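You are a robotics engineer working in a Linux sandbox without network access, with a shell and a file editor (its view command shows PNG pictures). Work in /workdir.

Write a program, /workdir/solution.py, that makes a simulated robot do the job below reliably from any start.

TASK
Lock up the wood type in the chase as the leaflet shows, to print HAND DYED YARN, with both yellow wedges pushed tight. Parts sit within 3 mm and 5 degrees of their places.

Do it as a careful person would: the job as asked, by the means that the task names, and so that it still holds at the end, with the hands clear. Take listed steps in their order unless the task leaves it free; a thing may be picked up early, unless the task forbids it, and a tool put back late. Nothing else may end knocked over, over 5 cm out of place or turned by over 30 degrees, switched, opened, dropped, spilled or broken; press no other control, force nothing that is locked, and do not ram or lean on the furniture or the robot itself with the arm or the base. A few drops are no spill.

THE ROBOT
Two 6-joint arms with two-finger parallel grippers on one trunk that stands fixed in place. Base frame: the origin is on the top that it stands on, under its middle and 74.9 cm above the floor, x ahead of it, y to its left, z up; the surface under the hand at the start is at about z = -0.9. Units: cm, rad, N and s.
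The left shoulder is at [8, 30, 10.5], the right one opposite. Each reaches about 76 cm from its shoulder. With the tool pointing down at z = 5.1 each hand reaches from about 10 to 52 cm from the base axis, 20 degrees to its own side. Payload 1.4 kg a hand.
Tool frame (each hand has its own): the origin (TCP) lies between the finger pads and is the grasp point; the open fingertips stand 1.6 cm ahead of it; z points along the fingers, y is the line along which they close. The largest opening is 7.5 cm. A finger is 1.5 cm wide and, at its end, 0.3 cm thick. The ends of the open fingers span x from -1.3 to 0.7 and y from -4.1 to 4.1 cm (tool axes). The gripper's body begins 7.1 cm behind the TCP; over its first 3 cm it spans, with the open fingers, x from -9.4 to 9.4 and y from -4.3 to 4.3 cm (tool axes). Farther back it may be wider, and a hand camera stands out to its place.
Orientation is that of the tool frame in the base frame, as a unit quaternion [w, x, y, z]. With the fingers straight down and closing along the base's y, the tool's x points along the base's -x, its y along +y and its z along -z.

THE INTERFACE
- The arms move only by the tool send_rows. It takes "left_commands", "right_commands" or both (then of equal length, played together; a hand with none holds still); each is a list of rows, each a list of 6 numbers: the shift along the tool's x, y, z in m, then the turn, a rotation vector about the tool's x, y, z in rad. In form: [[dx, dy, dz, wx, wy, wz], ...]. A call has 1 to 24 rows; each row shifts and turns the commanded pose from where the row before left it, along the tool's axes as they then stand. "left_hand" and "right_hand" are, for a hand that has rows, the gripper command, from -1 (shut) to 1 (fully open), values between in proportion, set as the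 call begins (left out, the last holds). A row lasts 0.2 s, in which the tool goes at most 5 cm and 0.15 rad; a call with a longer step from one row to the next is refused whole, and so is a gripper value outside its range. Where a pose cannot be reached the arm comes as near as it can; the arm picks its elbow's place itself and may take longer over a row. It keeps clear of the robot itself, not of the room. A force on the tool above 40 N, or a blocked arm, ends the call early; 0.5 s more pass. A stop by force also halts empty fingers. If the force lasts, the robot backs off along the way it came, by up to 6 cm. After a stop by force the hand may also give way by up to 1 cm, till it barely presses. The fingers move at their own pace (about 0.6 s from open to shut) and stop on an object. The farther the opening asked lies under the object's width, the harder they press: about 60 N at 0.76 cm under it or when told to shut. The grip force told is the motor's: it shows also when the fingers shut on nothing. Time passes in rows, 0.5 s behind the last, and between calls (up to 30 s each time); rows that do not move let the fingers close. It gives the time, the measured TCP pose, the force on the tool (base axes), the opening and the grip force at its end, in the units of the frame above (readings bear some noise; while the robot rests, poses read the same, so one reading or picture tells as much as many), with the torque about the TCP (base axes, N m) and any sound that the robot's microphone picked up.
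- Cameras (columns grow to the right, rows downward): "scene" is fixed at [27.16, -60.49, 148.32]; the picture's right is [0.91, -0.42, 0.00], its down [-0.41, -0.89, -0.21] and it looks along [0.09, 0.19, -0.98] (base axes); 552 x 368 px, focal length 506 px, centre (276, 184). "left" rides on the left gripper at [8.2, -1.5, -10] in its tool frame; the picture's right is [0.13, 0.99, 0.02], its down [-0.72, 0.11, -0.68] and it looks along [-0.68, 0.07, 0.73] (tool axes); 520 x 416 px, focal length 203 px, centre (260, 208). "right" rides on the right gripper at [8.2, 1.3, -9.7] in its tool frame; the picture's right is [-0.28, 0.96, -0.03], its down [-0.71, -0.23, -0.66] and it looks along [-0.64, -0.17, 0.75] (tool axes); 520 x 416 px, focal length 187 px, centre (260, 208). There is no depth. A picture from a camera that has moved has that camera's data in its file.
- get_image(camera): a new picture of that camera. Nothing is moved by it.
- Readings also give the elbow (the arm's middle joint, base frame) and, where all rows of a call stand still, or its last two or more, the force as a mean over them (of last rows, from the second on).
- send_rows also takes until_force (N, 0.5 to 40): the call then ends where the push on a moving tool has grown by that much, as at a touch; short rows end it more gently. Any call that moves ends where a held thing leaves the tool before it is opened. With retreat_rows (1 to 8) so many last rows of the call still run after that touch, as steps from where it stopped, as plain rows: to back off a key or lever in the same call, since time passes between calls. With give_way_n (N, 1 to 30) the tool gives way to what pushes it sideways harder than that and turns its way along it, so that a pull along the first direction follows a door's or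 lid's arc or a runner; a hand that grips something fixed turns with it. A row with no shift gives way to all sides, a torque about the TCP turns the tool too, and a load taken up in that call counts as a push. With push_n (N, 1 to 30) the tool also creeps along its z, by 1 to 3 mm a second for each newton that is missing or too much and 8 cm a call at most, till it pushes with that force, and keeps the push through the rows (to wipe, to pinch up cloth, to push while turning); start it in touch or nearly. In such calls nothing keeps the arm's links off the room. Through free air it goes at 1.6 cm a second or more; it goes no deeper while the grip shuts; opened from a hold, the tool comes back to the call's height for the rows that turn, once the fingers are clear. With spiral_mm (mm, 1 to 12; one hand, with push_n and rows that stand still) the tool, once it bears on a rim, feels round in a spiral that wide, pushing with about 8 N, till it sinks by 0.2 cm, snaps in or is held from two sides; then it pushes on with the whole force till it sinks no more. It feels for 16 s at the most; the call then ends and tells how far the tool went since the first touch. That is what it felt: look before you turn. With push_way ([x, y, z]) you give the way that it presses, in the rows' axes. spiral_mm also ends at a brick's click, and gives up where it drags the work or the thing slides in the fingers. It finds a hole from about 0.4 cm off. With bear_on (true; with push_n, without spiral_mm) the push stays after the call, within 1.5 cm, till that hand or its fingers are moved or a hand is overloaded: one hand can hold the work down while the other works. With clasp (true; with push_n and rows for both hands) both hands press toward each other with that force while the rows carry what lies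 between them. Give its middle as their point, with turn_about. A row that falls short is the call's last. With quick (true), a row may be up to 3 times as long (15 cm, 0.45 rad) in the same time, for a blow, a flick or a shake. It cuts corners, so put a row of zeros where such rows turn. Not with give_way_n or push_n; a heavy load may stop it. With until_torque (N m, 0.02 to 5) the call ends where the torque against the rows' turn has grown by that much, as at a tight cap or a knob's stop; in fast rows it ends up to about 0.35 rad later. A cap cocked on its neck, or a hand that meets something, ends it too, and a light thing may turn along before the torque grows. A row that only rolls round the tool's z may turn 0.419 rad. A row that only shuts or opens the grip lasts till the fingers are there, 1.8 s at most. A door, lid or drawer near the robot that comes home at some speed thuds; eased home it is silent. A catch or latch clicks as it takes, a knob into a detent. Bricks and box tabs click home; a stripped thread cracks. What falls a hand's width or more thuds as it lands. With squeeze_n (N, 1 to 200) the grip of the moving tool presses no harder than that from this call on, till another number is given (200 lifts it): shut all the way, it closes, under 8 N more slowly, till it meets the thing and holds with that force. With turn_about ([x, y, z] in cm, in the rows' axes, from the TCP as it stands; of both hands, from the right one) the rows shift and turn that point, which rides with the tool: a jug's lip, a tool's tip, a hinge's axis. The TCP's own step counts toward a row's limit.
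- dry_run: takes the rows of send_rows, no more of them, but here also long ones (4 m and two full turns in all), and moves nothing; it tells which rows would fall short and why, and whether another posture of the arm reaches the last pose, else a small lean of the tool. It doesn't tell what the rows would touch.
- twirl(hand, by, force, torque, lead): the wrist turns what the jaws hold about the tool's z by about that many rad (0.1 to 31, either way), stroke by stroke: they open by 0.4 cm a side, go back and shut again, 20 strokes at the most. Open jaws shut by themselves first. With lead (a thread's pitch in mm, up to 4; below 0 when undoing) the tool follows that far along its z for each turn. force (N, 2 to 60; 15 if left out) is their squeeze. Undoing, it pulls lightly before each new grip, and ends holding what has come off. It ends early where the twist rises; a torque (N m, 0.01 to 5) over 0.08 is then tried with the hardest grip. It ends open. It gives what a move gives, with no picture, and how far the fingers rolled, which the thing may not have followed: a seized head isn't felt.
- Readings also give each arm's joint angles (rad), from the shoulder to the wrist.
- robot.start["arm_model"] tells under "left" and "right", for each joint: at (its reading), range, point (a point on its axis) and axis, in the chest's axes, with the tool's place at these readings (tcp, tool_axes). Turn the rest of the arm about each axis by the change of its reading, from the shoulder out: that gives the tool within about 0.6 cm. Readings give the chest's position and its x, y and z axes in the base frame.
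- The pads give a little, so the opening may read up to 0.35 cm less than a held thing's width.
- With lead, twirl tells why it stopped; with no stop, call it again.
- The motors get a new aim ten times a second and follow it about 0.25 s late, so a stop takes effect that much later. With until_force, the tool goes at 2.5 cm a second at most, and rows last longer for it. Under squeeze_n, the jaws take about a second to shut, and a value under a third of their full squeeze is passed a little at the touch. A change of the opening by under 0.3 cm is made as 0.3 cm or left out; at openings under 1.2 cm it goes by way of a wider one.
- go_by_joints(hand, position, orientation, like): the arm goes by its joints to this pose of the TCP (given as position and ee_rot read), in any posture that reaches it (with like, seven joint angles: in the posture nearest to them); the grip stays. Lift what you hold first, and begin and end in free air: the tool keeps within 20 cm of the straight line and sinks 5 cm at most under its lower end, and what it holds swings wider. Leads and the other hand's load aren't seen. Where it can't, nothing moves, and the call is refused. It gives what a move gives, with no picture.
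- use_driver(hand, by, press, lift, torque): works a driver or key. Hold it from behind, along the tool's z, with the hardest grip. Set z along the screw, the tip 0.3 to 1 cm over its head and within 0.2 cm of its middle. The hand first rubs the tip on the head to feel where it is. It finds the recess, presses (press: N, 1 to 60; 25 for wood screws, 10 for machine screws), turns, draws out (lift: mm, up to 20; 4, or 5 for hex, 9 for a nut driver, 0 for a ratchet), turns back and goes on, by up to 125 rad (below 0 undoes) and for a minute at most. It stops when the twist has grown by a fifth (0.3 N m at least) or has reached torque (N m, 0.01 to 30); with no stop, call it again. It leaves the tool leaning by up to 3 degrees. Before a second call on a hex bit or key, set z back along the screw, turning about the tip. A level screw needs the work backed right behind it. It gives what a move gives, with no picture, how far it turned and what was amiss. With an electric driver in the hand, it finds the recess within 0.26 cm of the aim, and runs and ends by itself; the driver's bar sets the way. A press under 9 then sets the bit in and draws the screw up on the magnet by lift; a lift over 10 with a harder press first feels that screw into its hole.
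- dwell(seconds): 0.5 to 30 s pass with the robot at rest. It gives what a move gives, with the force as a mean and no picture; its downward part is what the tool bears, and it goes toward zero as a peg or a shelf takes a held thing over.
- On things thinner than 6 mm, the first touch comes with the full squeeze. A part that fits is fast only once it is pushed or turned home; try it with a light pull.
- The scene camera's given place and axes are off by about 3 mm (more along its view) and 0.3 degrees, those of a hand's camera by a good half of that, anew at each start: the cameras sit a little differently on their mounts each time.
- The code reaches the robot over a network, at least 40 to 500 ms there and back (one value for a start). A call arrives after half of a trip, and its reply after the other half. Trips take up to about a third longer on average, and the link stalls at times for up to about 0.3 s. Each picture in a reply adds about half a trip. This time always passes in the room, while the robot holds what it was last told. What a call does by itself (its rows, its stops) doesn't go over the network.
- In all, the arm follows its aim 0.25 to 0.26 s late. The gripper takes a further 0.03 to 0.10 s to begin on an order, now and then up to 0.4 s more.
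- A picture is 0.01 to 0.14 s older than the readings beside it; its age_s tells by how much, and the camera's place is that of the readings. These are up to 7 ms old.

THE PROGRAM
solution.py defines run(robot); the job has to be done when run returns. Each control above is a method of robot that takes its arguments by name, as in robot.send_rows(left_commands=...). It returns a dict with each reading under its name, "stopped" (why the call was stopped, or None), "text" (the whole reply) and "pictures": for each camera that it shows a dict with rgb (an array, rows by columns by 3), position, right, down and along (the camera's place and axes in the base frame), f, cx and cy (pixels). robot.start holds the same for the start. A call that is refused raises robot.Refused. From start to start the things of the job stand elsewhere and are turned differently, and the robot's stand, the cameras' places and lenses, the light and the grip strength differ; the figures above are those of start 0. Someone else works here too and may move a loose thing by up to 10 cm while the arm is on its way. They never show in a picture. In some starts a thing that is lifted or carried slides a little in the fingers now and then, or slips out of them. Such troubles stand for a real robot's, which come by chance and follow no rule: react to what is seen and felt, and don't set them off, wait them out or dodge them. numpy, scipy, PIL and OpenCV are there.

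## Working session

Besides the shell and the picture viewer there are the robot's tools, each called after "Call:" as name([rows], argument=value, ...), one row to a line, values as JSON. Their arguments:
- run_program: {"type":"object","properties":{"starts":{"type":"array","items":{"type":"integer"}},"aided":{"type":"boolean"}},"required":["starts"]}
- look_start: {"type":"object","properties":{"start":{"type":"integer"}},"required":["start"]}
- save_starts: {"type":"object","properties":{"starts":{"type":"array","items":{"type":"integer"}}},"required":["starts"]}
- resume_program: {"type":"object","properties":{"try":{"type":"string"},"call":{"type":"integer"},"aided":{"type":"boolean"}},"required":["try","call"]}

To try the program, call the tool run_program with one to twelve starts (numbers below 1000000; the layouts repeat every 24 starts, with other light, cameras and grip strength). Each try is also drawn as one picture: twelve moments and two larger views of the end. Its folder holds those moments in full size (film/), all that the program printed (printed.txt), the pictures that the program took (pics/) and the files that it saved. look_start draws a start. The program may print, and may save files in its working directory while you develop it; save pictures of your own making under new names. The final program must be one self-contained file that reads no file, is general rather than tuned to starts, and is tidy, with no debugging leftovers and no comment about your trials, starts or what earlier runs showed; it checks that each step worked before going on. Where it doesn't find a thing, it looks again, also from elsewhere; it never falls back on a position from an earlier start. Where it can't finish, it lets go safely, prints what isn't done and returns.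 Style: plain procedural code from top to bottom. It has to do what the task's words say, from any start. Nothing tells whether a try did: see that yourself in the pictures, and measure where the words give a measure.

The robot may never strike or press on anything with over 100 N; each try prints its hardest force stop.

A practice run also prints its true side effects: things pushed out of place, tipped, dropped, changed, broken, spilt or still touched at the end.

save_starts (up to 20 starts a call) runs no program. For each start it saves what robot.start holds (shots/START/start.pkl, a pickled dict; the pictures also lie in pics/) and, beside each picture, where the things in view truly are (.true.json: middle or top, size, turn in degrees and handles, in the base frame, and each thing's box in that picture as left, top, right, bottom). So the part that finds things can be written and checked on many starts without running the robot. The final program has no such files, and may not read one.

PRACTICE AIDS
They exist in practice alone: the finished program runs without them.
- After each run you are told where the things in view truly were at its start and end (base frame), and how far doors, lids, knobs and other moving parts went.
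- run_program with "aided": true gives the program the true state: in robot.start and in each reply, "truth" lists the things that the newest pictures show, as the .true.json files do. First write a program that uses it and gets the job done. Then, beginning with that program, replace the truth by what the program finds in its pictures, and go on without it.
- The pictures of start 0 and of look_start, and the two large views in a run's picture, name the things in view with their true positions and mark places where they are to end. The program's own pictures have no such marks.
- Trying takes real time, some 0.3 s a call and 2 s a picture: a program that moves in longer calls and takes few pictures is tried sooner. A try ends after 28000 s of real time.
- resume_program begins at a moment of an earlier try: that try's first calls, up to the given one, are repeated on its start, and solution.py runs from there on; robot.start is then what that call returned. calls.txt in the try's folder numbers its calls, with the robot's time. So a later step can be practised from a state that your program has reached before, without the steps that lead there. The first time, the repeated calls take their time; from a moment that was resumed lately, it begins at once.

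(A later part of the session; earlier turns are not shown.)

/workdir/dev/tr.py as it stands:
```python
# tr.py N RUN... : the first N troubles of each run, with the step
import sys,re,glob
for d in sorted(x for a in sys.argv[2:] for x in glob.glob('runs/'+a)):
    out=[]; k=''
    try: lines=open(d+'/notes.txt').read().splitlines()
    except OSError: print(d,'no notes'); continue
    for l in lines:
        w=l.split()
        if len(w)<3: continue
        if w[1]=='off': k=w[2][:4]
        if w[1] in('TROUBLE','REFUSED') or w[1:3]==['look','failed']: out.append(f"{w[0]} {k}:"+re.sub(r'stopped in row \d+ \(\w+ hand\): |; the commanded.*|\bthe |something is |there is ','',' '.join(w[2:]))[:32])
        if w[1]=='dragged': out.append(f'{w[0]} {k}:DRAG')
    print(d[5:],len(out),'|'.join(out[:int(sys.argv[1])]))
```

```bash
cd /workdir && cat src/p2_parts.py src/p3_state.py; cat dev/h.py dev/f1.py dev/m_drop.py
```

```text
# ---------------------------------------------------------------- the parts, at nominal size

LETTER_WIDTH = dict(A=3.56, D=3.37, E=2.97, H=3.315, N=3.215, R=2.92, Y=3.77, S=2.95, O=3.55)
LETTER_LENGTH, LETTER_TOP, STICK_TOP, WALL_TOP, FLOOR = 4.19, 2.31, 1.78, 1.7, 0.52
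STRIP_WIDTH = 1.256
OUTSIDE, INSIDE = np.array([20.40, 21.98]), np.array([17.07, 18.63])
HALF_TAPER = np.arctan(1 / 12)
LEAFLET_WIDTH, LEAFLET_HEIGHT, LEAFLET_LEAN = 42.0, 29.7, 0.54

# The mirrored glyphs as seen from above: x, y pairs in 0.1 mm, first the outline, then the hole.
GLYPHS = dict(
    A=[[-159, -197, -68, -197, -56, -146, 56, -146, 68, -197, 159, -197, 53, 197, -53, 197],
       [-29, -57, 29, -57, 0, 75]],
    D=[[154, 197, 154, -197, -16, -197, -82, -174, -130, -119, -154, -40, -154, 40, -130, 119, -82, 174, -16, 197],
       [47, 100, 47, -100, -12, -95, -40, -57, -47, 0, -40, 57, -12, 95]],
    E=[[-134, 197, 134, 197, 134, -197, -134, -197, -134, -103, 35, -103, 35, -44, -104, -44, -104, 48, 35, 48,
        35, 105, -134, 105]],
    H=[[-151, 197, -50, 197, -50, 51, 50, 51, 50, 197, 151, 197, 151, -197, 50, -197, 50, -51, -50, -51, -50, -197,
        -151, -197]],
    N=[[-146, 197, -60, 197, -60, 16, 61, 197, 146, 197, 146, -197, 60, -197, 60, -16, -61, -197, -146, -197]],
    R=[[132, 197, 132, -197, 47, -197, 47, -62, 20, -62, -38, -197, -132, -197, -69, -34, -112, 14, -127, 76,
        -114, 140, -78, 181, -29, 197], [-31, 101, 42, 101, 42, 37, -31, 37]],
    Y=[[-169, 197, -64, 197, 0, 82, 64, 197, 169, 197, 51, -35, 51, -197, -51, -197, -51, -35]],
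    S=[[-133, 61, -125, 123, -82, 173, -7, 197, 66, 184, 117, 139, 133, 72, 115, 8, 61, -37, -13, -62, -35, -98,
        28, -117, 47, -62, 127, -59, 118, -133, 73, -179, -5, -197, -79, -173, -123, -116, -127, -35, -89, 23,
        38, 82, 39, 108, -13, 112, -48, 64]],
    O=[[163, 0, 141, 99, 82, 171, 0, 197, -82, 171, -141, 99, -163, 0, -141, -99, -82, -171, 0, -197, 82, -171,
        141, -99], [58, 0, 41, 69, 0, 98, -41, 69, -58, 0, -41, -69, 0, -98, 41, -69]])


def edge_points(outline, step, z_facing, z_away, dark, doubt, hole=False):
    """Points along an outline that show as an edge. A row holds x, y, the outward normal, the edge's height
    where that side faces the camera and where it faces away (NaN: unseen), how surely the inside is darker
    (below 0: brighter), and how far off it may show."""
    outline = np.array(outline, float).reshape(-1, 2)
    if (cv2.contourArea(outline.astype(np.float32), True) < 0) != hole:
        outline = outline[::-1]
    rows = []
    for a, b, normal in zip(outline, np.roll(outline, -1, 0), outward(outline)):
        count = max(round(length(b - a) / step), 1 if doubt < 0.1 else 4)
        rows += [[*(a + (b - a) * t), *normal, z_facing, z_away, dark, doubt] for t in (np.arange(count) + 0.7) / (count + 0.4)]
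    return np.array(rows)


def wire_frame(outline, top):
    """Points on the twelve edges of a block: for each its place, the edge's direction and the two faces' normals."""
    low, high, sides = (np.c_[xy, np.full(4, z)] for xy, z in ((outline, 0), (outline, top), (outward(outline), 0)))
    rows = []
    for i, j in zip(range(4), (1, 2, 3, 0)):
        for a, b, face in ((low[i], low[j], [0, 0, -1]), (high[i], high[j], [0, 0, 1]), (low[j], high[j], sides[j])):
            count = round(1.7 * length(b - a) ** 0.6)
            rows += [[a + (b - a) * t, unit(b - a), sides[i], face] for t in (np.arange(count) + 0.6) / (count + 0.2)]
    return np.array(rows)


def block_shape(outline, top, period=2 * np.pi, dark=0.0):
    outline = np.array(outline, float)
    step = 1.0 if outline.max() > 4 else 0.4
    edges = np.vstack([edge_points(outline, step, 0, top, dark, 0.1),
                       edge_points(outline, (2 + 3 * min(dark, 0)) * step, top, np.nan, min(dark, 0), 0.15)])
    solid, face = prism(outline, 0, top), lattice(spread(8, step / 2), spread(3, step / 2), [top / 2])
    face = face[distance_to(solid, face) < -0.2] * [1, 1, 1.94]
    wires = wire_frame(outline, top)
    return Record(outline=outline, top=top, period=period, edges=edges, solids=[solid], face=face, wires=wires, all_wires=wires)


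def letter_shape(letter):
    shape = block_shape(rectangle(LETTER_WIDTH[letter], LETTER_LENGTH), LETTER_TOP,
                        np.pi if letter in "HNOS" else 2 * np.pi)
    shape.edges = np.vstack([edge_points(np.array(line) / 100, 0.35, 2.15, LETTER_TOP, 0.2, 0.05, hole=i > 0)
                             for i, line in enumerate(GLYPHS[letter])])
    shape.block = block_shape(shape.outline, 2.1)
    x, y, across_x, across_y = shape.edges[::2, :4].T
    glyph = np.stack([np.c_[x, y, 0 * x + LETTER_TOP], np.c_[-across_y, across_x, 0 * x], *[np.outer(x * 0 + 1, [0, 0, 1])] * 2], 1)
    shape.wires, shape.all_wires = shape.block.wires, np.vstack([shape.block.wires, glyph])
    return shape


def chase_shape():
    shape = block_shape(rectangle(*OUTSIDE), WALL_TOP)
    shape.edges = np.vstack([edge_points(shape.outline, 0.7, np.nan, WALL_TOP, 0.7, 0.1),
                             edge_points(shape.outline, 0.9, 0.4, np.nan, 0.7, 0.25),
                             edge_points(rectangle(6.8, 1.26) + [0, 10.17], 0.4, 1.78, 1.78, 0.7, 0.15, hole=True)])
    wall, middle = (OUTSIDE - INSIDE) / 2, (OUTSIDE + INSIDE) / 4
    shape.solids = [prism(shape.outline, 0, FLOOR)]
    for side in (1, -1):
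        shape.solids += [prism(rectangle(wall[0], OUTSIDE[1]) + [side * middle[0], 0], 0, WALL_TOP),
                         prism(rectangle(OUTSIDE[0], wall[1]) + [0, side * middle[1]], 0, WALL_TOP)]
    return shape


SHAPES = {letter: letter_shape(letter) for letter in GLYPHS}
SHAPES["chase"] = chase_shape()
SHAPES["strip"] = block_shape(rectangle(13.41, STRIP_WIDTH), STICK_TOP, np.pi, -0.3)
SHAPES["dark taper"] = block_shape([[-7.475, -1.553], [7.475, -1.553], [7.475, -0.94], [-7.475, 1.553]], STICK_TOP, dark=0.2)
SHAPES["red taper"] = block_shape([[-6.68, -1.475], [6.68, 0.752], [6.68, 1.475], [-6.68, 1.475]], STICK_TOP)
SHAPES["wedge"] = block_shape([[-2.15, -1.04], [2.15, -0.68], [2.15, 0.68], [-2.15, 1.04]], 2.08, dark=-0.15)
SHAPES["block on its face"] = block_shape(rectangle(3.3, LETTER_LENGTH), LETTER_TOP, np.pi)
SHAPES["block on its side"] = block_shape(rectangle(2.0, LETTER_LENGTH), 3.3, np.pi)
SHAPES["block on its end"] = block_shape(rectangle(3.3, 1.9), LETTER_LENGTH, np.pi)

# On the chase's dark floor only the top of the dark taper shows.
DARK_IN_CHASE = block_shape(SHAPES["dark taper"].outline, STICK_TOP)
DARK_IN_CHASE.edges = edge_points(DARK_IN_CHASE.outline, 0.7, STICK_TOP, STICK_TOP, 0, 0.1)

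# Mixtures of the logarithmic colours in which a part stands out from the chase's floor.
GLOW = {"wedge": [0, 1, -0.6], "strip": [1, 0, -0.6], "red taper": [1, 0, -0.6]}

# Bounds on a part's logarithmic colour: red, red - green, green - blue, and red and red - blue against the table's.
TINTS = {"letter": [[-9, 0, 0, -9, -9], [9, 0.48, 0.6, 9, 9]],
         "strip": [[-0.55, 0.12, 0.15, -0.12, -9], [9, 0.42, 0.7, 9, 9]],
         "dark": [[-9, 0.17, 0.05, -9, -9], [9, 0.5, 0.45, -0.3, 9]],
         "red": [[-0.9, 0.42, -9, -9, 0], [9, 9, 0.7, 9, 9]],
         "wedge": [[-0.55, -9, 0.5, -0.03, 0.08], [9, 0.35, 9, 9, 9]],
         "block": [[-0.7, 0.15, 0.3, -0.3, -0.05], [9, 0.5, 9, 9, 9]]}
LINES = ["DNAH", "DEYD", "NRAY"]  # the words, mirrored as type is
NEEDED = [*"".join(LINES), "strip", "strip", "dark taper", "red taper", "wedge", "wedge"]
FAMILIES = [list(GLYPHS), ["strip", "dark taper", "red taper"],
            ["wedge", "block on its face", "block on its side", "block on its end"]]


# ---------------------------------------------------------------- the arms' kinematics

DOWN = spin(1, np.pi)
FLANGE = DOWN @ shift(4.4, 0, 16.63)


def links(arm, q):
    """The frames of upper arm, forearm, wrist and tool at the joint angles q."""
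    upper = arm.base @ spin(2, q[..., 0]) @ shift(2) @ spin(1, q[..., 1])
    fore = upper @ shift(0, 0, 26.4) @ spin(1, q[..., 2] - np.pi / 2)
    wrist = fore @ shift(24.5, 0, 6) @ spin(1, q[..., 3] - np.pi / 2) @ shift(0, 0, -7.4)
    return upper, fore, wrist, wrist @ spin(0, q[..., 4]) @ spin(2, q[..., 5]) @ FLANGE


def solve_joints(arm, tool):
    """The joint angles for tool frames; NaN beyond reach."""
    pivot = inverse(arm.base) @ tool @ inverse(FLANGE)
    yaw = np.arctan2(pivot[..., 1, 3], pivot[..., 0, 3])
    m = spin(2, -yaw) @ pivot
    pitch = np.arctan2(m[..., 0, 2], m[..., 2, 2])
    out, up = m[..., 0, 3] - 2 + 7.4 * np.sin(pitch), m[..., 2, 3] + 7.4 * np.cos(pitch)
    span, a, b = np.hypot(out, up), 26.4, np.hypot(24.5, 6)
    with np.errstate(invalid="ignore"):
        shoulder = np.arctan2(out, up) - np.arccos((a * a + span * span - b * b) / (2 * a * span))
        elbow = np.pi - np.arccos((a * a + b * b - span * span) / (2 * a * b)) + np.arctan2(6, 24.5)
    return np.stack([yaw, shoulder, elbow, pitch - shoulder - elbow + np.pi,
                     -np.arcsin(np.clip(m[..., 1, 2], -1, 1)), np.arctan2(m[..., 1, 0], m[..., 1, 1])], -1)


# ---------------------------------------------------------------- what is known: the filter's state

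LEVEL, SIZE = 0, 1
WOBBLE = np.radians([0.12, 0.18, 0.18, 0.3, 0.2, 0.2])


def new_states(values, doubts):
    first = len(job.x)
    job.x = np.append(job.x, values)
    job.cov = np.pad(job.cov, (0, len(values)))
    slot = np.arange(first, len(job.x))
    job.cov[slot, slot] = np.square(doubts)
    return slot


def new_errors(doubts):
    return new_states(np.zeros(len(doubts)), doubts)


def joint_readings(arm, reply):
    q = reply[arm.name + "_joint angles"]
    return np.array([-arm.side * q[0], q[1], q[3], q[4], arm.side * (q[5] - np.pi / 2), arm.side * q[6]])


def given_frame(picture):
    frame = shift(*picture["position"])
    frame[:3, :3] = np.transpose([picture["right"], picture["down"], picture["along"]])
    return frame


def new_arm(name, side, start):
    arm = Record(name=name, side=side, base=shift(6, 30 * side, 10.48), held=None, bias=np.zeros(6),
                 unsent=np.zeros(6), adrift=False, at_work=False)
    arm.q = arm.aim = arm.parked = joint_readings(arm, start)
    arm.gap = start[name + "_finger_gap"]
    arm.mount = inverse(links(arm, arm.q)[3]) @ given_frame(start["pictures"][name])
    arm.offset = new_errors(np.radians([0.5, 0.6, 0.6, 2.5, 2, 2]))
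    arm.sag = new_errors(np.radians([0.1, 0.4, 0.6, 0.5, 0.4, 0.1]))
    arm.wobble = new_errors(WOBBLE)
    arm.stand = new_errors([0.7, 0.7, 0, 0.4, 0.01, 0.01])
    arm.bracket = new_errors([0.22, 0.22, 0.005, 0.25, 0.005, 0.005])
    return arm


def joint_errors(arm, q, x):
    fore = np.sin(q[..., 1] + q[..., 2] - 0.24) - 1
    load = np.stack([q[..., 0], np.sin(q[..., 1]) - 0.5 + fore, fore, np.sin(q[..., 1:4].sum(-1)), q[..., 4],
                     q[..., 5]], -1)
    return x[..., arm.offset] + x[..., arm.wobble] + x[..., arm.sag] * load


def stand_error(arm, x):
    return arm.base @ nudged(x[..., arm.stand]) @ inverse(arm.base)


def true_links(arm, q, x):
    stand = stand_error(arm, x)
    return [stand @ frame for frame in links(arm, q + joint_errors(arm, q, x))]


def tool_frame(arm, x=None):
    return true_links(arm, arm.q, job.x if x is None else x)[3]


def joints_for(arm, tool):
    """The joint readings at which the tool truly has the given frames."""
    q = solve_joints(arm, inverse(stand_error(arm, job.x)) @ tool)
    return q - joint_errors(arm, q, job.x)


def new_thing(kind, spot, doubt, score=0.0):
    """A thing's states are x, y, yaw, its height over the table and two tilts."""
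    thing = Record(kind=kind, shape=SHAPES[kind], holder=None, grip=None, score=score, trust=score, misses=0,
                   seen=-1, empty_grips=0, poor_holds=0, seated=False)
    thing.slot = new_states([*spot, 0, 0, 0], [doubt, doubt, 0.15, 0, 0, 0])
    job.things.append(thing)
    return thing


def reset_doubt(thing, doubts):
    job.cov[thing.slot] = job.cov[:, thing.slot] = 0
    job.cov[thing.slot, thing.slot] = np.square(doubts)


def loosen(thing, distance, angle):
    job.cov[thing.slot[:3], thing.slot[:3]] += np.square([distance, distance, angle])


def forget(thing):
    reset_doubt(thing, np.zeros(6))
    job.things = [other for other in job.things if other is not thing]


def thing_frame(thing, x=None):
    x = job.x if x is None else x
    support = tool_frame(thing.holder, x) @ thing.grip if thing.holder else shift(0, 0, x[..., LEVEL])
    return support @ nudged(x[..., thing.slot])


def shape_frame(thing, x=None):
    """Like thing_frame, but from nominal to true size."""
    return thing_frame(thing, x) @ scaled((job.x if x is None else x)[..., SIZE])


def table_frame():
    return shift(0, 0, job.x[LEVEL]) @ scaled(job.x[SIZE])


def solids_of(thing):
    return np.array(thing.shape.solids) @ inverse(shape_frame(thing)) * job.x[SIZE]
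import os; os.environ['OMP_NUM_THREADS']='1'; os.environ['OPENBLAS_NUM_THREADS']='1'
import glob,pickle,time,sys,json
sys.path.insert(0,'/workdir/dev')
from u import grid,truth
for _f in sorted(glob.glob('/workdir/src/p*.py')): exec(compile(open(_f).read(),_f,'exec'))
np.set_printoptions(precision=2,suppress=True,linewidth=170)
def kind_of(t): return t['name'][7].upper() if 'letter' in t['name'] else dict(i='chase',f='strip',d='dark taper',r='red taper',w='wedge')[t['name'][0]]
YAW0={'dark taper':180}
def true_things(layout,L=()):
    T={}
    for t in [t for l in L for t in l['r'].get('truth',[])]+[t for s in range(layout%24,60,24) for c in('scene','left','right') for t in json.load(open(f'/workdir/shots/{s}/pics/000_{c}.true.json'))['things']]:
        if not any(k[0]==t['name'] and np.hypot(k[1]-t['centre'][0],k[2]-t['centre'][1])<.5 for k in T): T[(t['name'],*t['centre'][:2])]=t
    T=list(T.values()); c=[t for t in T if 'chase' in t['name']][0]; s=sum(c['size'][:2])/42.38
    z=np.mean([[t['foot_top_z'][0],t['foot_top_z'][1]-SHAPES[kind_of(t)].top*s,t['centre'][2]-SHAPES[kind_of(t)].top*s/2] for t in T])
    return [(kind_of(t),np.r_[t['centre'][:2],np.radians(t['yaw']+YAW0.get(kind_of(t),0))]) for t in T],s,z
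def fake(start):
    job.x=np.zeros(0); job.cov=np.zeros((0,0)); job.things=[]; new_states([-.4,1],[.6,.05])
    job.arms=[new_arm('left',1,start),new_arm('right',-1,start)]; job.scene_bracket=new_errors([.3,.3,.005,.5,.005,.005]); job.fixtures=np.zeros((0,6,4)); job.looks=0
RUNS=[('008_start24',24),('008_start5',5),('008_start17',17),('005_start13',13),('004_start3',3)]
def rgbof(flat): return np.clip((np.exp(flat.image[...,:3])-.12)*255*flat.image[...,3:],0,255).astype(np.uint8)
def overlay(view,k=1.5,rot=True):
    im=cv2.resize(view.rgb,None,fx=k,fy=k,interpolation=cv2.INTER_CUBIC)
    im[cv2.resize(cv2.morphologyEx(view.image[...,3],cv2.MORPH_GRADIENT,np.ones((2,2))),im.shape[1::-1])>.4]=(0,0,255)
    for t in job.things:
        fr=shape_frame(t); p,sh=edges_in_view(view,t.shape,fr,t)
        for u in pixels(view,inverse(camera_frame(view))@fr,p[sh]):
            if abs(u).max()<3000: cv2.circle(im,tuple(np.round(((u+.5)*k-.5)*16).astype(int)),10,(0,255,0) if t.seen==job.looks else (0,200,255),-1,cv2.LINE_AA,4)
    return np.ascontiguousarray(im[::-1,::-1]) if rot else im
def note(*a): print(*[f"{v:.2f}" if isinstance(v, float) else v for v in a])
def load(run):
    f=open(glob.glob(f'/workdir/runs/{run}')[0]+'/log.pkl','rb'); st=pickle.load(f); L=[]
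    if isinstance(st,tuple): return st
    while f.peek(1): L.append(pickle.load(f))
    return st,L
def pic(l):
    k,p=next(iter(l['r']['pictures'].items())); return {**p,'rgb':cv2.imdecode(p['rgb'],1)}
class Stub:
    """kinematics only"""
    class Refused(Exception): pass
    def __init__(s,start): s.start=start; s.r={k:v for k,v in start.items()}; s.r.update(stopped=None,text=''); s.rows=0; s.calls=0
    def setq(s,arm,q): s.r[arm.name+'_joint angles']=[-arm.side*q[0],q[1],0,q[2],q[3],np.pi/2+arm.side*q[4],arm.side*q[5]]
    def get_image(s,camera): return dict(pictures={camera:s.start['pictures'][camera]},text='')
    def send_rows(s,**kw):
        s.calls+=1
        for arm in job.arms:
            if arm.name+'_commands' in kw:
                T=links(arm,arm.aim)[3]; rows=np.array(kw[arm.name+'_commands']); s.rows+=len(rows)
                assert len(rows)<=24 and length(rows[:,:3]).max()<.05 and length(rows[:,3:]).max()<.15 and np.isfinite(rows).all()
                for r in rows:
                    S=shift(*r[:3]*100); S[:3,:3]=Rotation.from_rotvec(r[3:]).as_matrix(); T=T@S
                s.setq(arm,solve_joints(arm,T))
                if arm.name+'_hand' in kw: s.r[arm.name+'_finger_gap']=s.gap(arm,3.75*(kw[arm.name+'_hand']+1))
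        return dict(s.r)
    def gap(s,arm,g): return g
def truths(L,upto=None):
    """latest true spot of everything, from an aided log"""
    T=[]
    for l in L[:upto]:
        for t in l.get('r',{}).get('truth',[]):
            k=kind_of(t); sp=np.r_[t['centre'][:2],np.radians(t['yaw']+YAW0.get(k,0))]
            if not any(k==a and length((sp-b)[:2])<.3 for a,b in T): T.append((k,sp))
    return T
def logged_views(L):
    for l in L:
        if 'r' not in l: continue
        if l['name']!='get_image':
            if 'right_joint angles' in l['r']: take_readings(l['r'])
        elif l['kw']['camera']!='scene': yield new_view(pic(l),job.arms[l['kw']['camera']=='right'])
def nearest(T,kind,spot):
    k,sp=min(T,key=lambda t:length((t[1]-spot)[:2])); d=spot-sp; d[2]=np.degrees(wrap(d[2],SHAPES[k].period)); return k,d
def colour_map(views,mid,R=52,res=4,marks=True):
    P=lattice(spread(R,1/res)[::-1],spread(R,1/res),[0])[:,[1,0,2]]+[*mid,job.x[LEVEL]+2]; n=int(np.sqrt(len(P))); S=np.zeros((len(P),3)); W=np.zeros(len(P))+1e-6; G=np.zeros(len(P))
    for v in views:
        uv=pixels(v,inverse(v.frame),P); r=v.frame[:3,3]-P; g=v.f*r[:,2]/(r**2).sum(1)*(sample(v.image,uv)[:,3]>.99); w=g**4; S+=sample(v.rgb,uv)*w[:,None]; W+=w; G=np.maximum(G,g)
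    im=(S/W[:,None]*np.where(G>4,1,.6)[:,None]).reshape(n,n,3).astype(np.uint8).copy()
    for t in job.things if marks else []:
        p=(apply(shape_frame(t),np.c_[t.shape.outline,np.zeros(4)])[:,:2]-mid)*[res,-res]+n//2; cv2.polylines(im,[(p*16).astype(np.int32)],True,(0,255,0),1,cv2.LINE_AA,4); cv2.putText(im,t.kind[:2],tuple(p.max(0).astype(int)),0,.35,(0,255,255))
    return im
def at_call(st,L,i):
    """job as it was just before log entry i was made (estimates only)"""
    job.robot=Record(start=st); job.x=np.zeros(0); job.cov=np.zeros((0,0)); new_states([0,1],[1,1]); job.arms=[new_arm('left',1,st),new_arm('right',-1,st)]; job.looks=0; job.chance=np.random.default_rng(0)
    r=[m['r'] for m in [dict(r=st)]+L[:i] if 'right_joint angles' in m.get('r',{})][-1]
    for a in job.arms: a.q=a.aim=a.parked=joint_readings(a,r); a.gap=r[a.name+'_finger_gap']
    job.x=L[i]['x'].copy(); job.cov=np.zeros((len(job.x),)*2); job.fixtures=np.array([prism(f,-1,2.1) for f in FEET[-1:]+FEET])
    job.things=[Record(kind=k,shape=SHAPES[k],slot=s,holder=None,score=0,misses=0,seen=0,seated=bool(job.x[s[3]])) for k,s,f,h in L[i]['things'] if not h]
def framed_views(st,L,a,b):
    V=[]
    for i in range(a,min(b,len(L)-1)):
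        if L[i]['name']=='get_image' and L[i]['kw']['camera']!='scene' and 'x' in L[i+1]:
            at_call(st,L,i+1); v=new_view(pic(L[i]),job.arms[L[i]['kw']['camera']=='right']); v.call=i+1
            job.cov[v.arm.wobble,v.arm.wobble]=WOBBLE**2; take_in(v); V.append(v)
    return V
def snapshot(run,call,postures=False):
    import zlib
    S=pickle.load(open(f'/workdir/runs/{run}/snaps.pkl','rb')); n=max(k for k in S if k<=call)
    vars(job).update(pickle.loads(zlib.decompress(S[n]))); job.chance=np.random.default_rng(0)
    for t in job.things: vars(t).setdefault('seated',bool(job.x[t.slot[3]])); SHAPES.setdefault(t.kind,t.shape)
    if postures: job.postures=random_postures()
    return n
def cases(run):
    f=open(f'/workdir/runs/{run}/cases.pkl','rb')
    while f.peek(1): yield Record(run=run,**pickle.load(f))
def case_truth(c):
    T=[t for l in c.truth for t in l if kind_of(t)==c.kind]
    t=min(T,key=lambda t:length(np.array(t['centre'][:2])-c.middle),default=None)
    return t if t and length(np.array(t['centre'][:2])-c.middle)<14 else None
def case_views(c):
    snapshot(c.run,c.call); V=[]
    for d in c.views:
        a=job.arms[d['arm']=='right']; g=a.gap; a.gap=d['gap']; v=new_view(dict(f=d['f'],rgb=d['rgb'],cx=d['centre'][0]+.5,cy=d['centre'][1]+.5),a); v.frame=d['frame']; a.gap=g; V.append(v)
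    return V
exec(open('dev/h.py').read())
import re
for d in sorted(glob.glob('runs/'+sys.argv[1])):
    N=open(d+'/notes.txt').read().splitlines(); out=[]
    for c in cases(d[5:]):
        if c.but: continue
        t=case_truth(c); l=[x for x in N if x.startswith(f'{c.call} located')]; s=f"{c.call}{'T' if c.stray<2 else ''} {c.kind[:4]} t{t.get('tilt',0):.0f}" if t else f"{c.call} {c.kind[:4]} ?"
        if l:
            x=np.array(re.search(r'\[(.*)\]',l[0]).group(1).split(),float); f=re.search(r'face (\d)',l[0])
            s+=f" {'f'+f.group(1) if f else 'up'}{'~%.0f'%np.degrees(length(x[4:])) if length(x[4:]) else ''} {l[0].split()[-1][1:]}"+(f" e{length(x[:2]-t['centre'][:2]):.1f}" if t else '')
        else: s+=' NONE'
        out.append(s)
    print(d[14:],' | '.join(out))

def toss(thing, rng, near):
    arm = thing.holder
    for _ in range(300):
        if near: frame = in_chase([*rng.uniform(-11, 11, 2), rng.uniform(-3.1, 3.1)])
        else:
            frames = free_frames(thing)[0]; frame = frames[rng.integers(len(frames))]
        frame = frame @ shift(0, 0, rng.uniform(4, 7)) @ spin(0, rng.normal(0, 0.4)) @ spin(1, rng.normal(0, 0.4) * (thing.kind not in FAMILIES[1]))
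        q = joints_for(arm, frame @ hold_of(thing))
        if slack(q) > 0.1 and clearance(arm, q[None], arm.gap + 1, load=thing)[0] > 1: break
    travel(arm, q); set_gap(arm, arm.gap + 1); set_gap(arm, 0)
    note("tossed", thing.kind, frame[:3, 3], frame[2, 2])
    return frame[:2, 3] + rng.normal(0, 2, 2)
def main(robot):
    begin(robot); survey(); rng = np.random.default_rng(int(abs(job.middle[0]) * 1000))
    for step in job.steps[:5]:
        carry_out(step)
    keep_case("strip", look_round(job.x[step.thing.slot[:2]]), job.x[step.thing.slot[:2]], 1, step.thing)
    for n, j in enumerate([9, 16, 6, 14, 7, 17, 11, 15, 10, 12]):
        step = job.steps[j]
        try:
            for _ in range(3):
                if not (step.thing and step.thing.holder): fetch(step)
            thing = step.thing
            middle = toss(thing, rng, rng.random() < 0.55)
            let_go(thing); forget(thing)
            if not find_fallen(step.kind, middle, 4): continue
            for _ in range(3):
                thing = step.thing = job.things[-1]
                if "fallen" not in thing.kind or not thing.kind.startswith(step.kind): break
                cost, arm, hold, _ = plan_turn(thing); note("plan turn", cost, hold)
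                if np.isinf(cost): break
                take_up(arm, thing, hold); turn_up(step.kind, thing)
        except (Trouble, GiveUp, AttributeError) as trouble:
            note("TROUBLE", trouble)
            for arm in job.arms: put_aside(arm)
    park_both()
```

```bash
cd /workdir && python - <<'E'
import re
s=open('dev/h.py').read()
s=s.replace("dict(i='chase',f='strip',d='dark taper',r='red taper',w='wedge')[t['name'][0]]","dict(i='chase',f='strip',d='dark taper',r='red taper',w='wedge').get(t['name'][0],t['name'])")
open('dev/h.py','w').write(s)
E
python dev/f1.py '022_*'; python dev/tr.py 30 '022_*' | cut -c1-600
```

```text
25 235 stri t12 f2~13 .49 e2.3 | 262T stri t90 f1 .51 e2.1 | 294T stri t90 f1 .64 e2.4 | 328T stri t90 f1~21 .54 e1.6 | 348 wedg ? up .72 | 370 E t90 f0 .44 e2.5 | 397 E ? up~5 .58 | 420 dark t8 up~7 .45 e2.3 | 443 Y t180 up .43 e2.2 | 465 wedg ? f2 .52 | 496 wedg ? f1 .66 | 526 wedg ? f2 .72 | 553 wedg ? f1 .73 | 572 R t0 up .92 e2.5 | 591 red  t78 f1~20 .61 e2.5 | 623T red  t0 up .43 e1.9 | 643 N t29 up~29 .82 e2.0
26 253 stri t0 f2~1 .54 e0.4 | 287T stri t90 f1 .37 e0.4 | 317T stri t90 f1 .41 e0.4 | 357 wedg ? f2 .62 | 393 wedg ? f1 .62 | 424 wedg ? f2 .65 | 453 wedg ? f1 .63 | 475 E t0 up~2 .81 e0.5 | 495 dark t90 f1~9 .58 e0.5 | 529T dark t0 up .53 e0.5 | 552 Y t0 up .63 e0.4 | 577 R t90 f0 .57 e0.5 | 609T R t180 up .40 e0.2 | 629 red  ? up~22 .47 | 651 N t35 up~36 .77 e0.7 | 671 A t0 up .60 e0.4
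30 237 stri t0 f2 .49 e0.4 | 271T stri t90 f1 .51 e0.4 | 304T stri t90 f1 .43 e0.6 | 334T stri t90 f1 .44 e0.6 | 355 wedg ? up .65 | 391 dark t90 f1~9 .39 e0.6 | 426T dark t0 up .52 e0.5 | 447 Y ? up .35 | 468 wedg ? f1 .66 | 497 wedg ? up .69 | 521 R t180 f0 .57 e9.6 | 552 R ? f0 .44 | 581 R ? f0~6 .51 | 635 red  t81 f1~12 .62 e0.6 | 665T red  t0 up .58 e0.7 | 687 A t144 up~36 .57 e0.8
31 294 wedg t180 f2 .69 e0.6 | 322T wedg t90 f1 .76 e0.6 | 350T wedg t180 f2 .72 e0.4 | 384T wedg t90 f1 .71 e0.5 | 403 E t90 f0 .76 e0.3 | 433T E t0 up .03 e0.5 | 451 dark t90 f1 .53 e0.6 | 484T dark t0 up .59 e0.5 | 511 Y t0 up .61 e0.3 | 532 wedg ? f1~24 .61 | 562T wedg t0 f2 .78 e0.4 | 594T wedg t90 f1 .76 e0.5 | 627T wedg t0 f2 .76 e0.4 | 647 R t90 f0 .91 e0.6 | 677T R t180 up .74 e0.5 | 698 red  t11 up~12 .74 e0.6 | 716 N t0 up .85 e0.5
34 247 stri t90 f1~1 .46 e0.5 | 280T stri t90 f1 .63 e0.5 | 324 wedg ? f1 .37 | 355 wedg ? up .70 | 388 dark t90 f1~10 .52 e0.6 | 411 Y t0 up .79 e0.5 | 442 wedg t0 f2 .67 e0.6 | 469T wedg t90 f1 .74 e0.6 | 496T wedg t180 f2 .71 e0.7 | 525T wedg t90 f1 .73 e0.6 | 543 R t0 up .85 e0.6 | 567 red  t0 up .42 e0.6 | 599 N t0 up .76 e0.5 | 618 A t0 up .72 e0.6
37 226 stri t90 f1 .62 e1.1 | 257T stri t90 f1 .66 e1.2 | 286T stri t0 f2 .63 e1.2 | 320T stri t0 f2 .59 e1.2 | 341 wedg ? f1 .72 | 369 wedg ? up .74 | 392 E t0 up~2 .97 e1.2 | 411 dark t0 up .55 e1.1 | 432 Y t0 up .90 e1.0 | 452 wedg ? f1~4 .64 | 483 wedg ? f1 .68 | 512 wedg ? up .66 | 546 R t0 up .80 e1.0 | 568 red  ? up .57 | 587 N t0 up .92 e1.2 | 607 A t0 up .76 e1.1
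39 225 stri t90 f1 .62 e0.6 | 255T stri t90 f1 .63 e0.6 | 286T stri t90 f1 .63 e0.5 | 322 wedg ? up .71 | 342 E t90 f0 .82 e0.7 | 372T E t0 up .85 e0.5 | 391 dark t0 up .49 e0.8 | 412 wedg ? f2 .77 | 441 wedg ? f1 .72 | 470 wedg ? up .70 | 490 R t90 f1 .77 e1.0 | 517 R ? up .80 | 537 red  ? up .60 | 559 N ? up .93 | 595 A ? up .95
43 250 stri ? f2 .53 | 280T stri t180 f2 .53 e1.2 | 306T stri t90 f1 .52 e1.2 | 334T stri t90 f1 .55 e1.3 | 354 wedg ? f1 .60 | 380 dark t0 up~1 .46 e1.4 | 403 Y t90 f1~1 .62 e1.7 | 432T Y t180 up .54 e1.3 | 453 wedg ? f2 .41 | 486 wedg ? up .42 | 507 R t0 up .73 e1.4 | 527 red  ? f1~9 .68 | 555 red  ? up .57 | 575 N t0 up~1 .62 e1.5 | 596 A t42 up~42 .77 e1.1
022_start25 5 646 stri:A is not where it was|646 stri:job is given up|658 stri:job is given up|666 stri:job is given up|690 stri:job is given up
022_start26 6 336 stri:a pose is out of reach|336 stri:job is given up|337 stri:job is given up|556 stri:wedge fallen on face 1 has moved|556 stri:job is given up|556 stri:job is given up
022_start30 12 356 stri:arm fell short|356 stri:job is given up|357 stri:job is given up|365 stri:DRAG|588 stri:held thing left tool|588 stri:job is given up|589 stri:job is given up|596 stri:job is given up|615 stri:job is given up|666 stri:arm fell short|666 stri:job is given up|667 stri:job is given up
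022_start31 10 246 stri:DRAG|261 stri:DRAG|270 stri:DRAG|272 stri:'NoneType' object has no attribu|272 stri:job is given up|272 stri:job is given up|717 stri:arm fell short|717 stri:job is given up|725 stri:job is given up|737 stri:job is given up
022_start34 8 298 stri:arm fell short|298 stri:job is given up|302 stri:job is given up|364 stri:in way down|364 stri:job is given up|365 stri:job is given up|419 stri:DRAG|577 stri:DRAG
022_start37 1 519 stri:DRAG
022_start39 7 302 stri:in way down|302 stri:job is given up|303 stri:job is given up|392 stri:arm fell short|392 stri:job is given up|393 stri:job is given up|570 stri:DRAG
022_start43 6 356 stri:wedge fallen on face 1 has moved|356 stri:job is given up|356 stri:job is given up|357 stri:arm fell short|357 stri:job is given up|358 stri:job is given up
```

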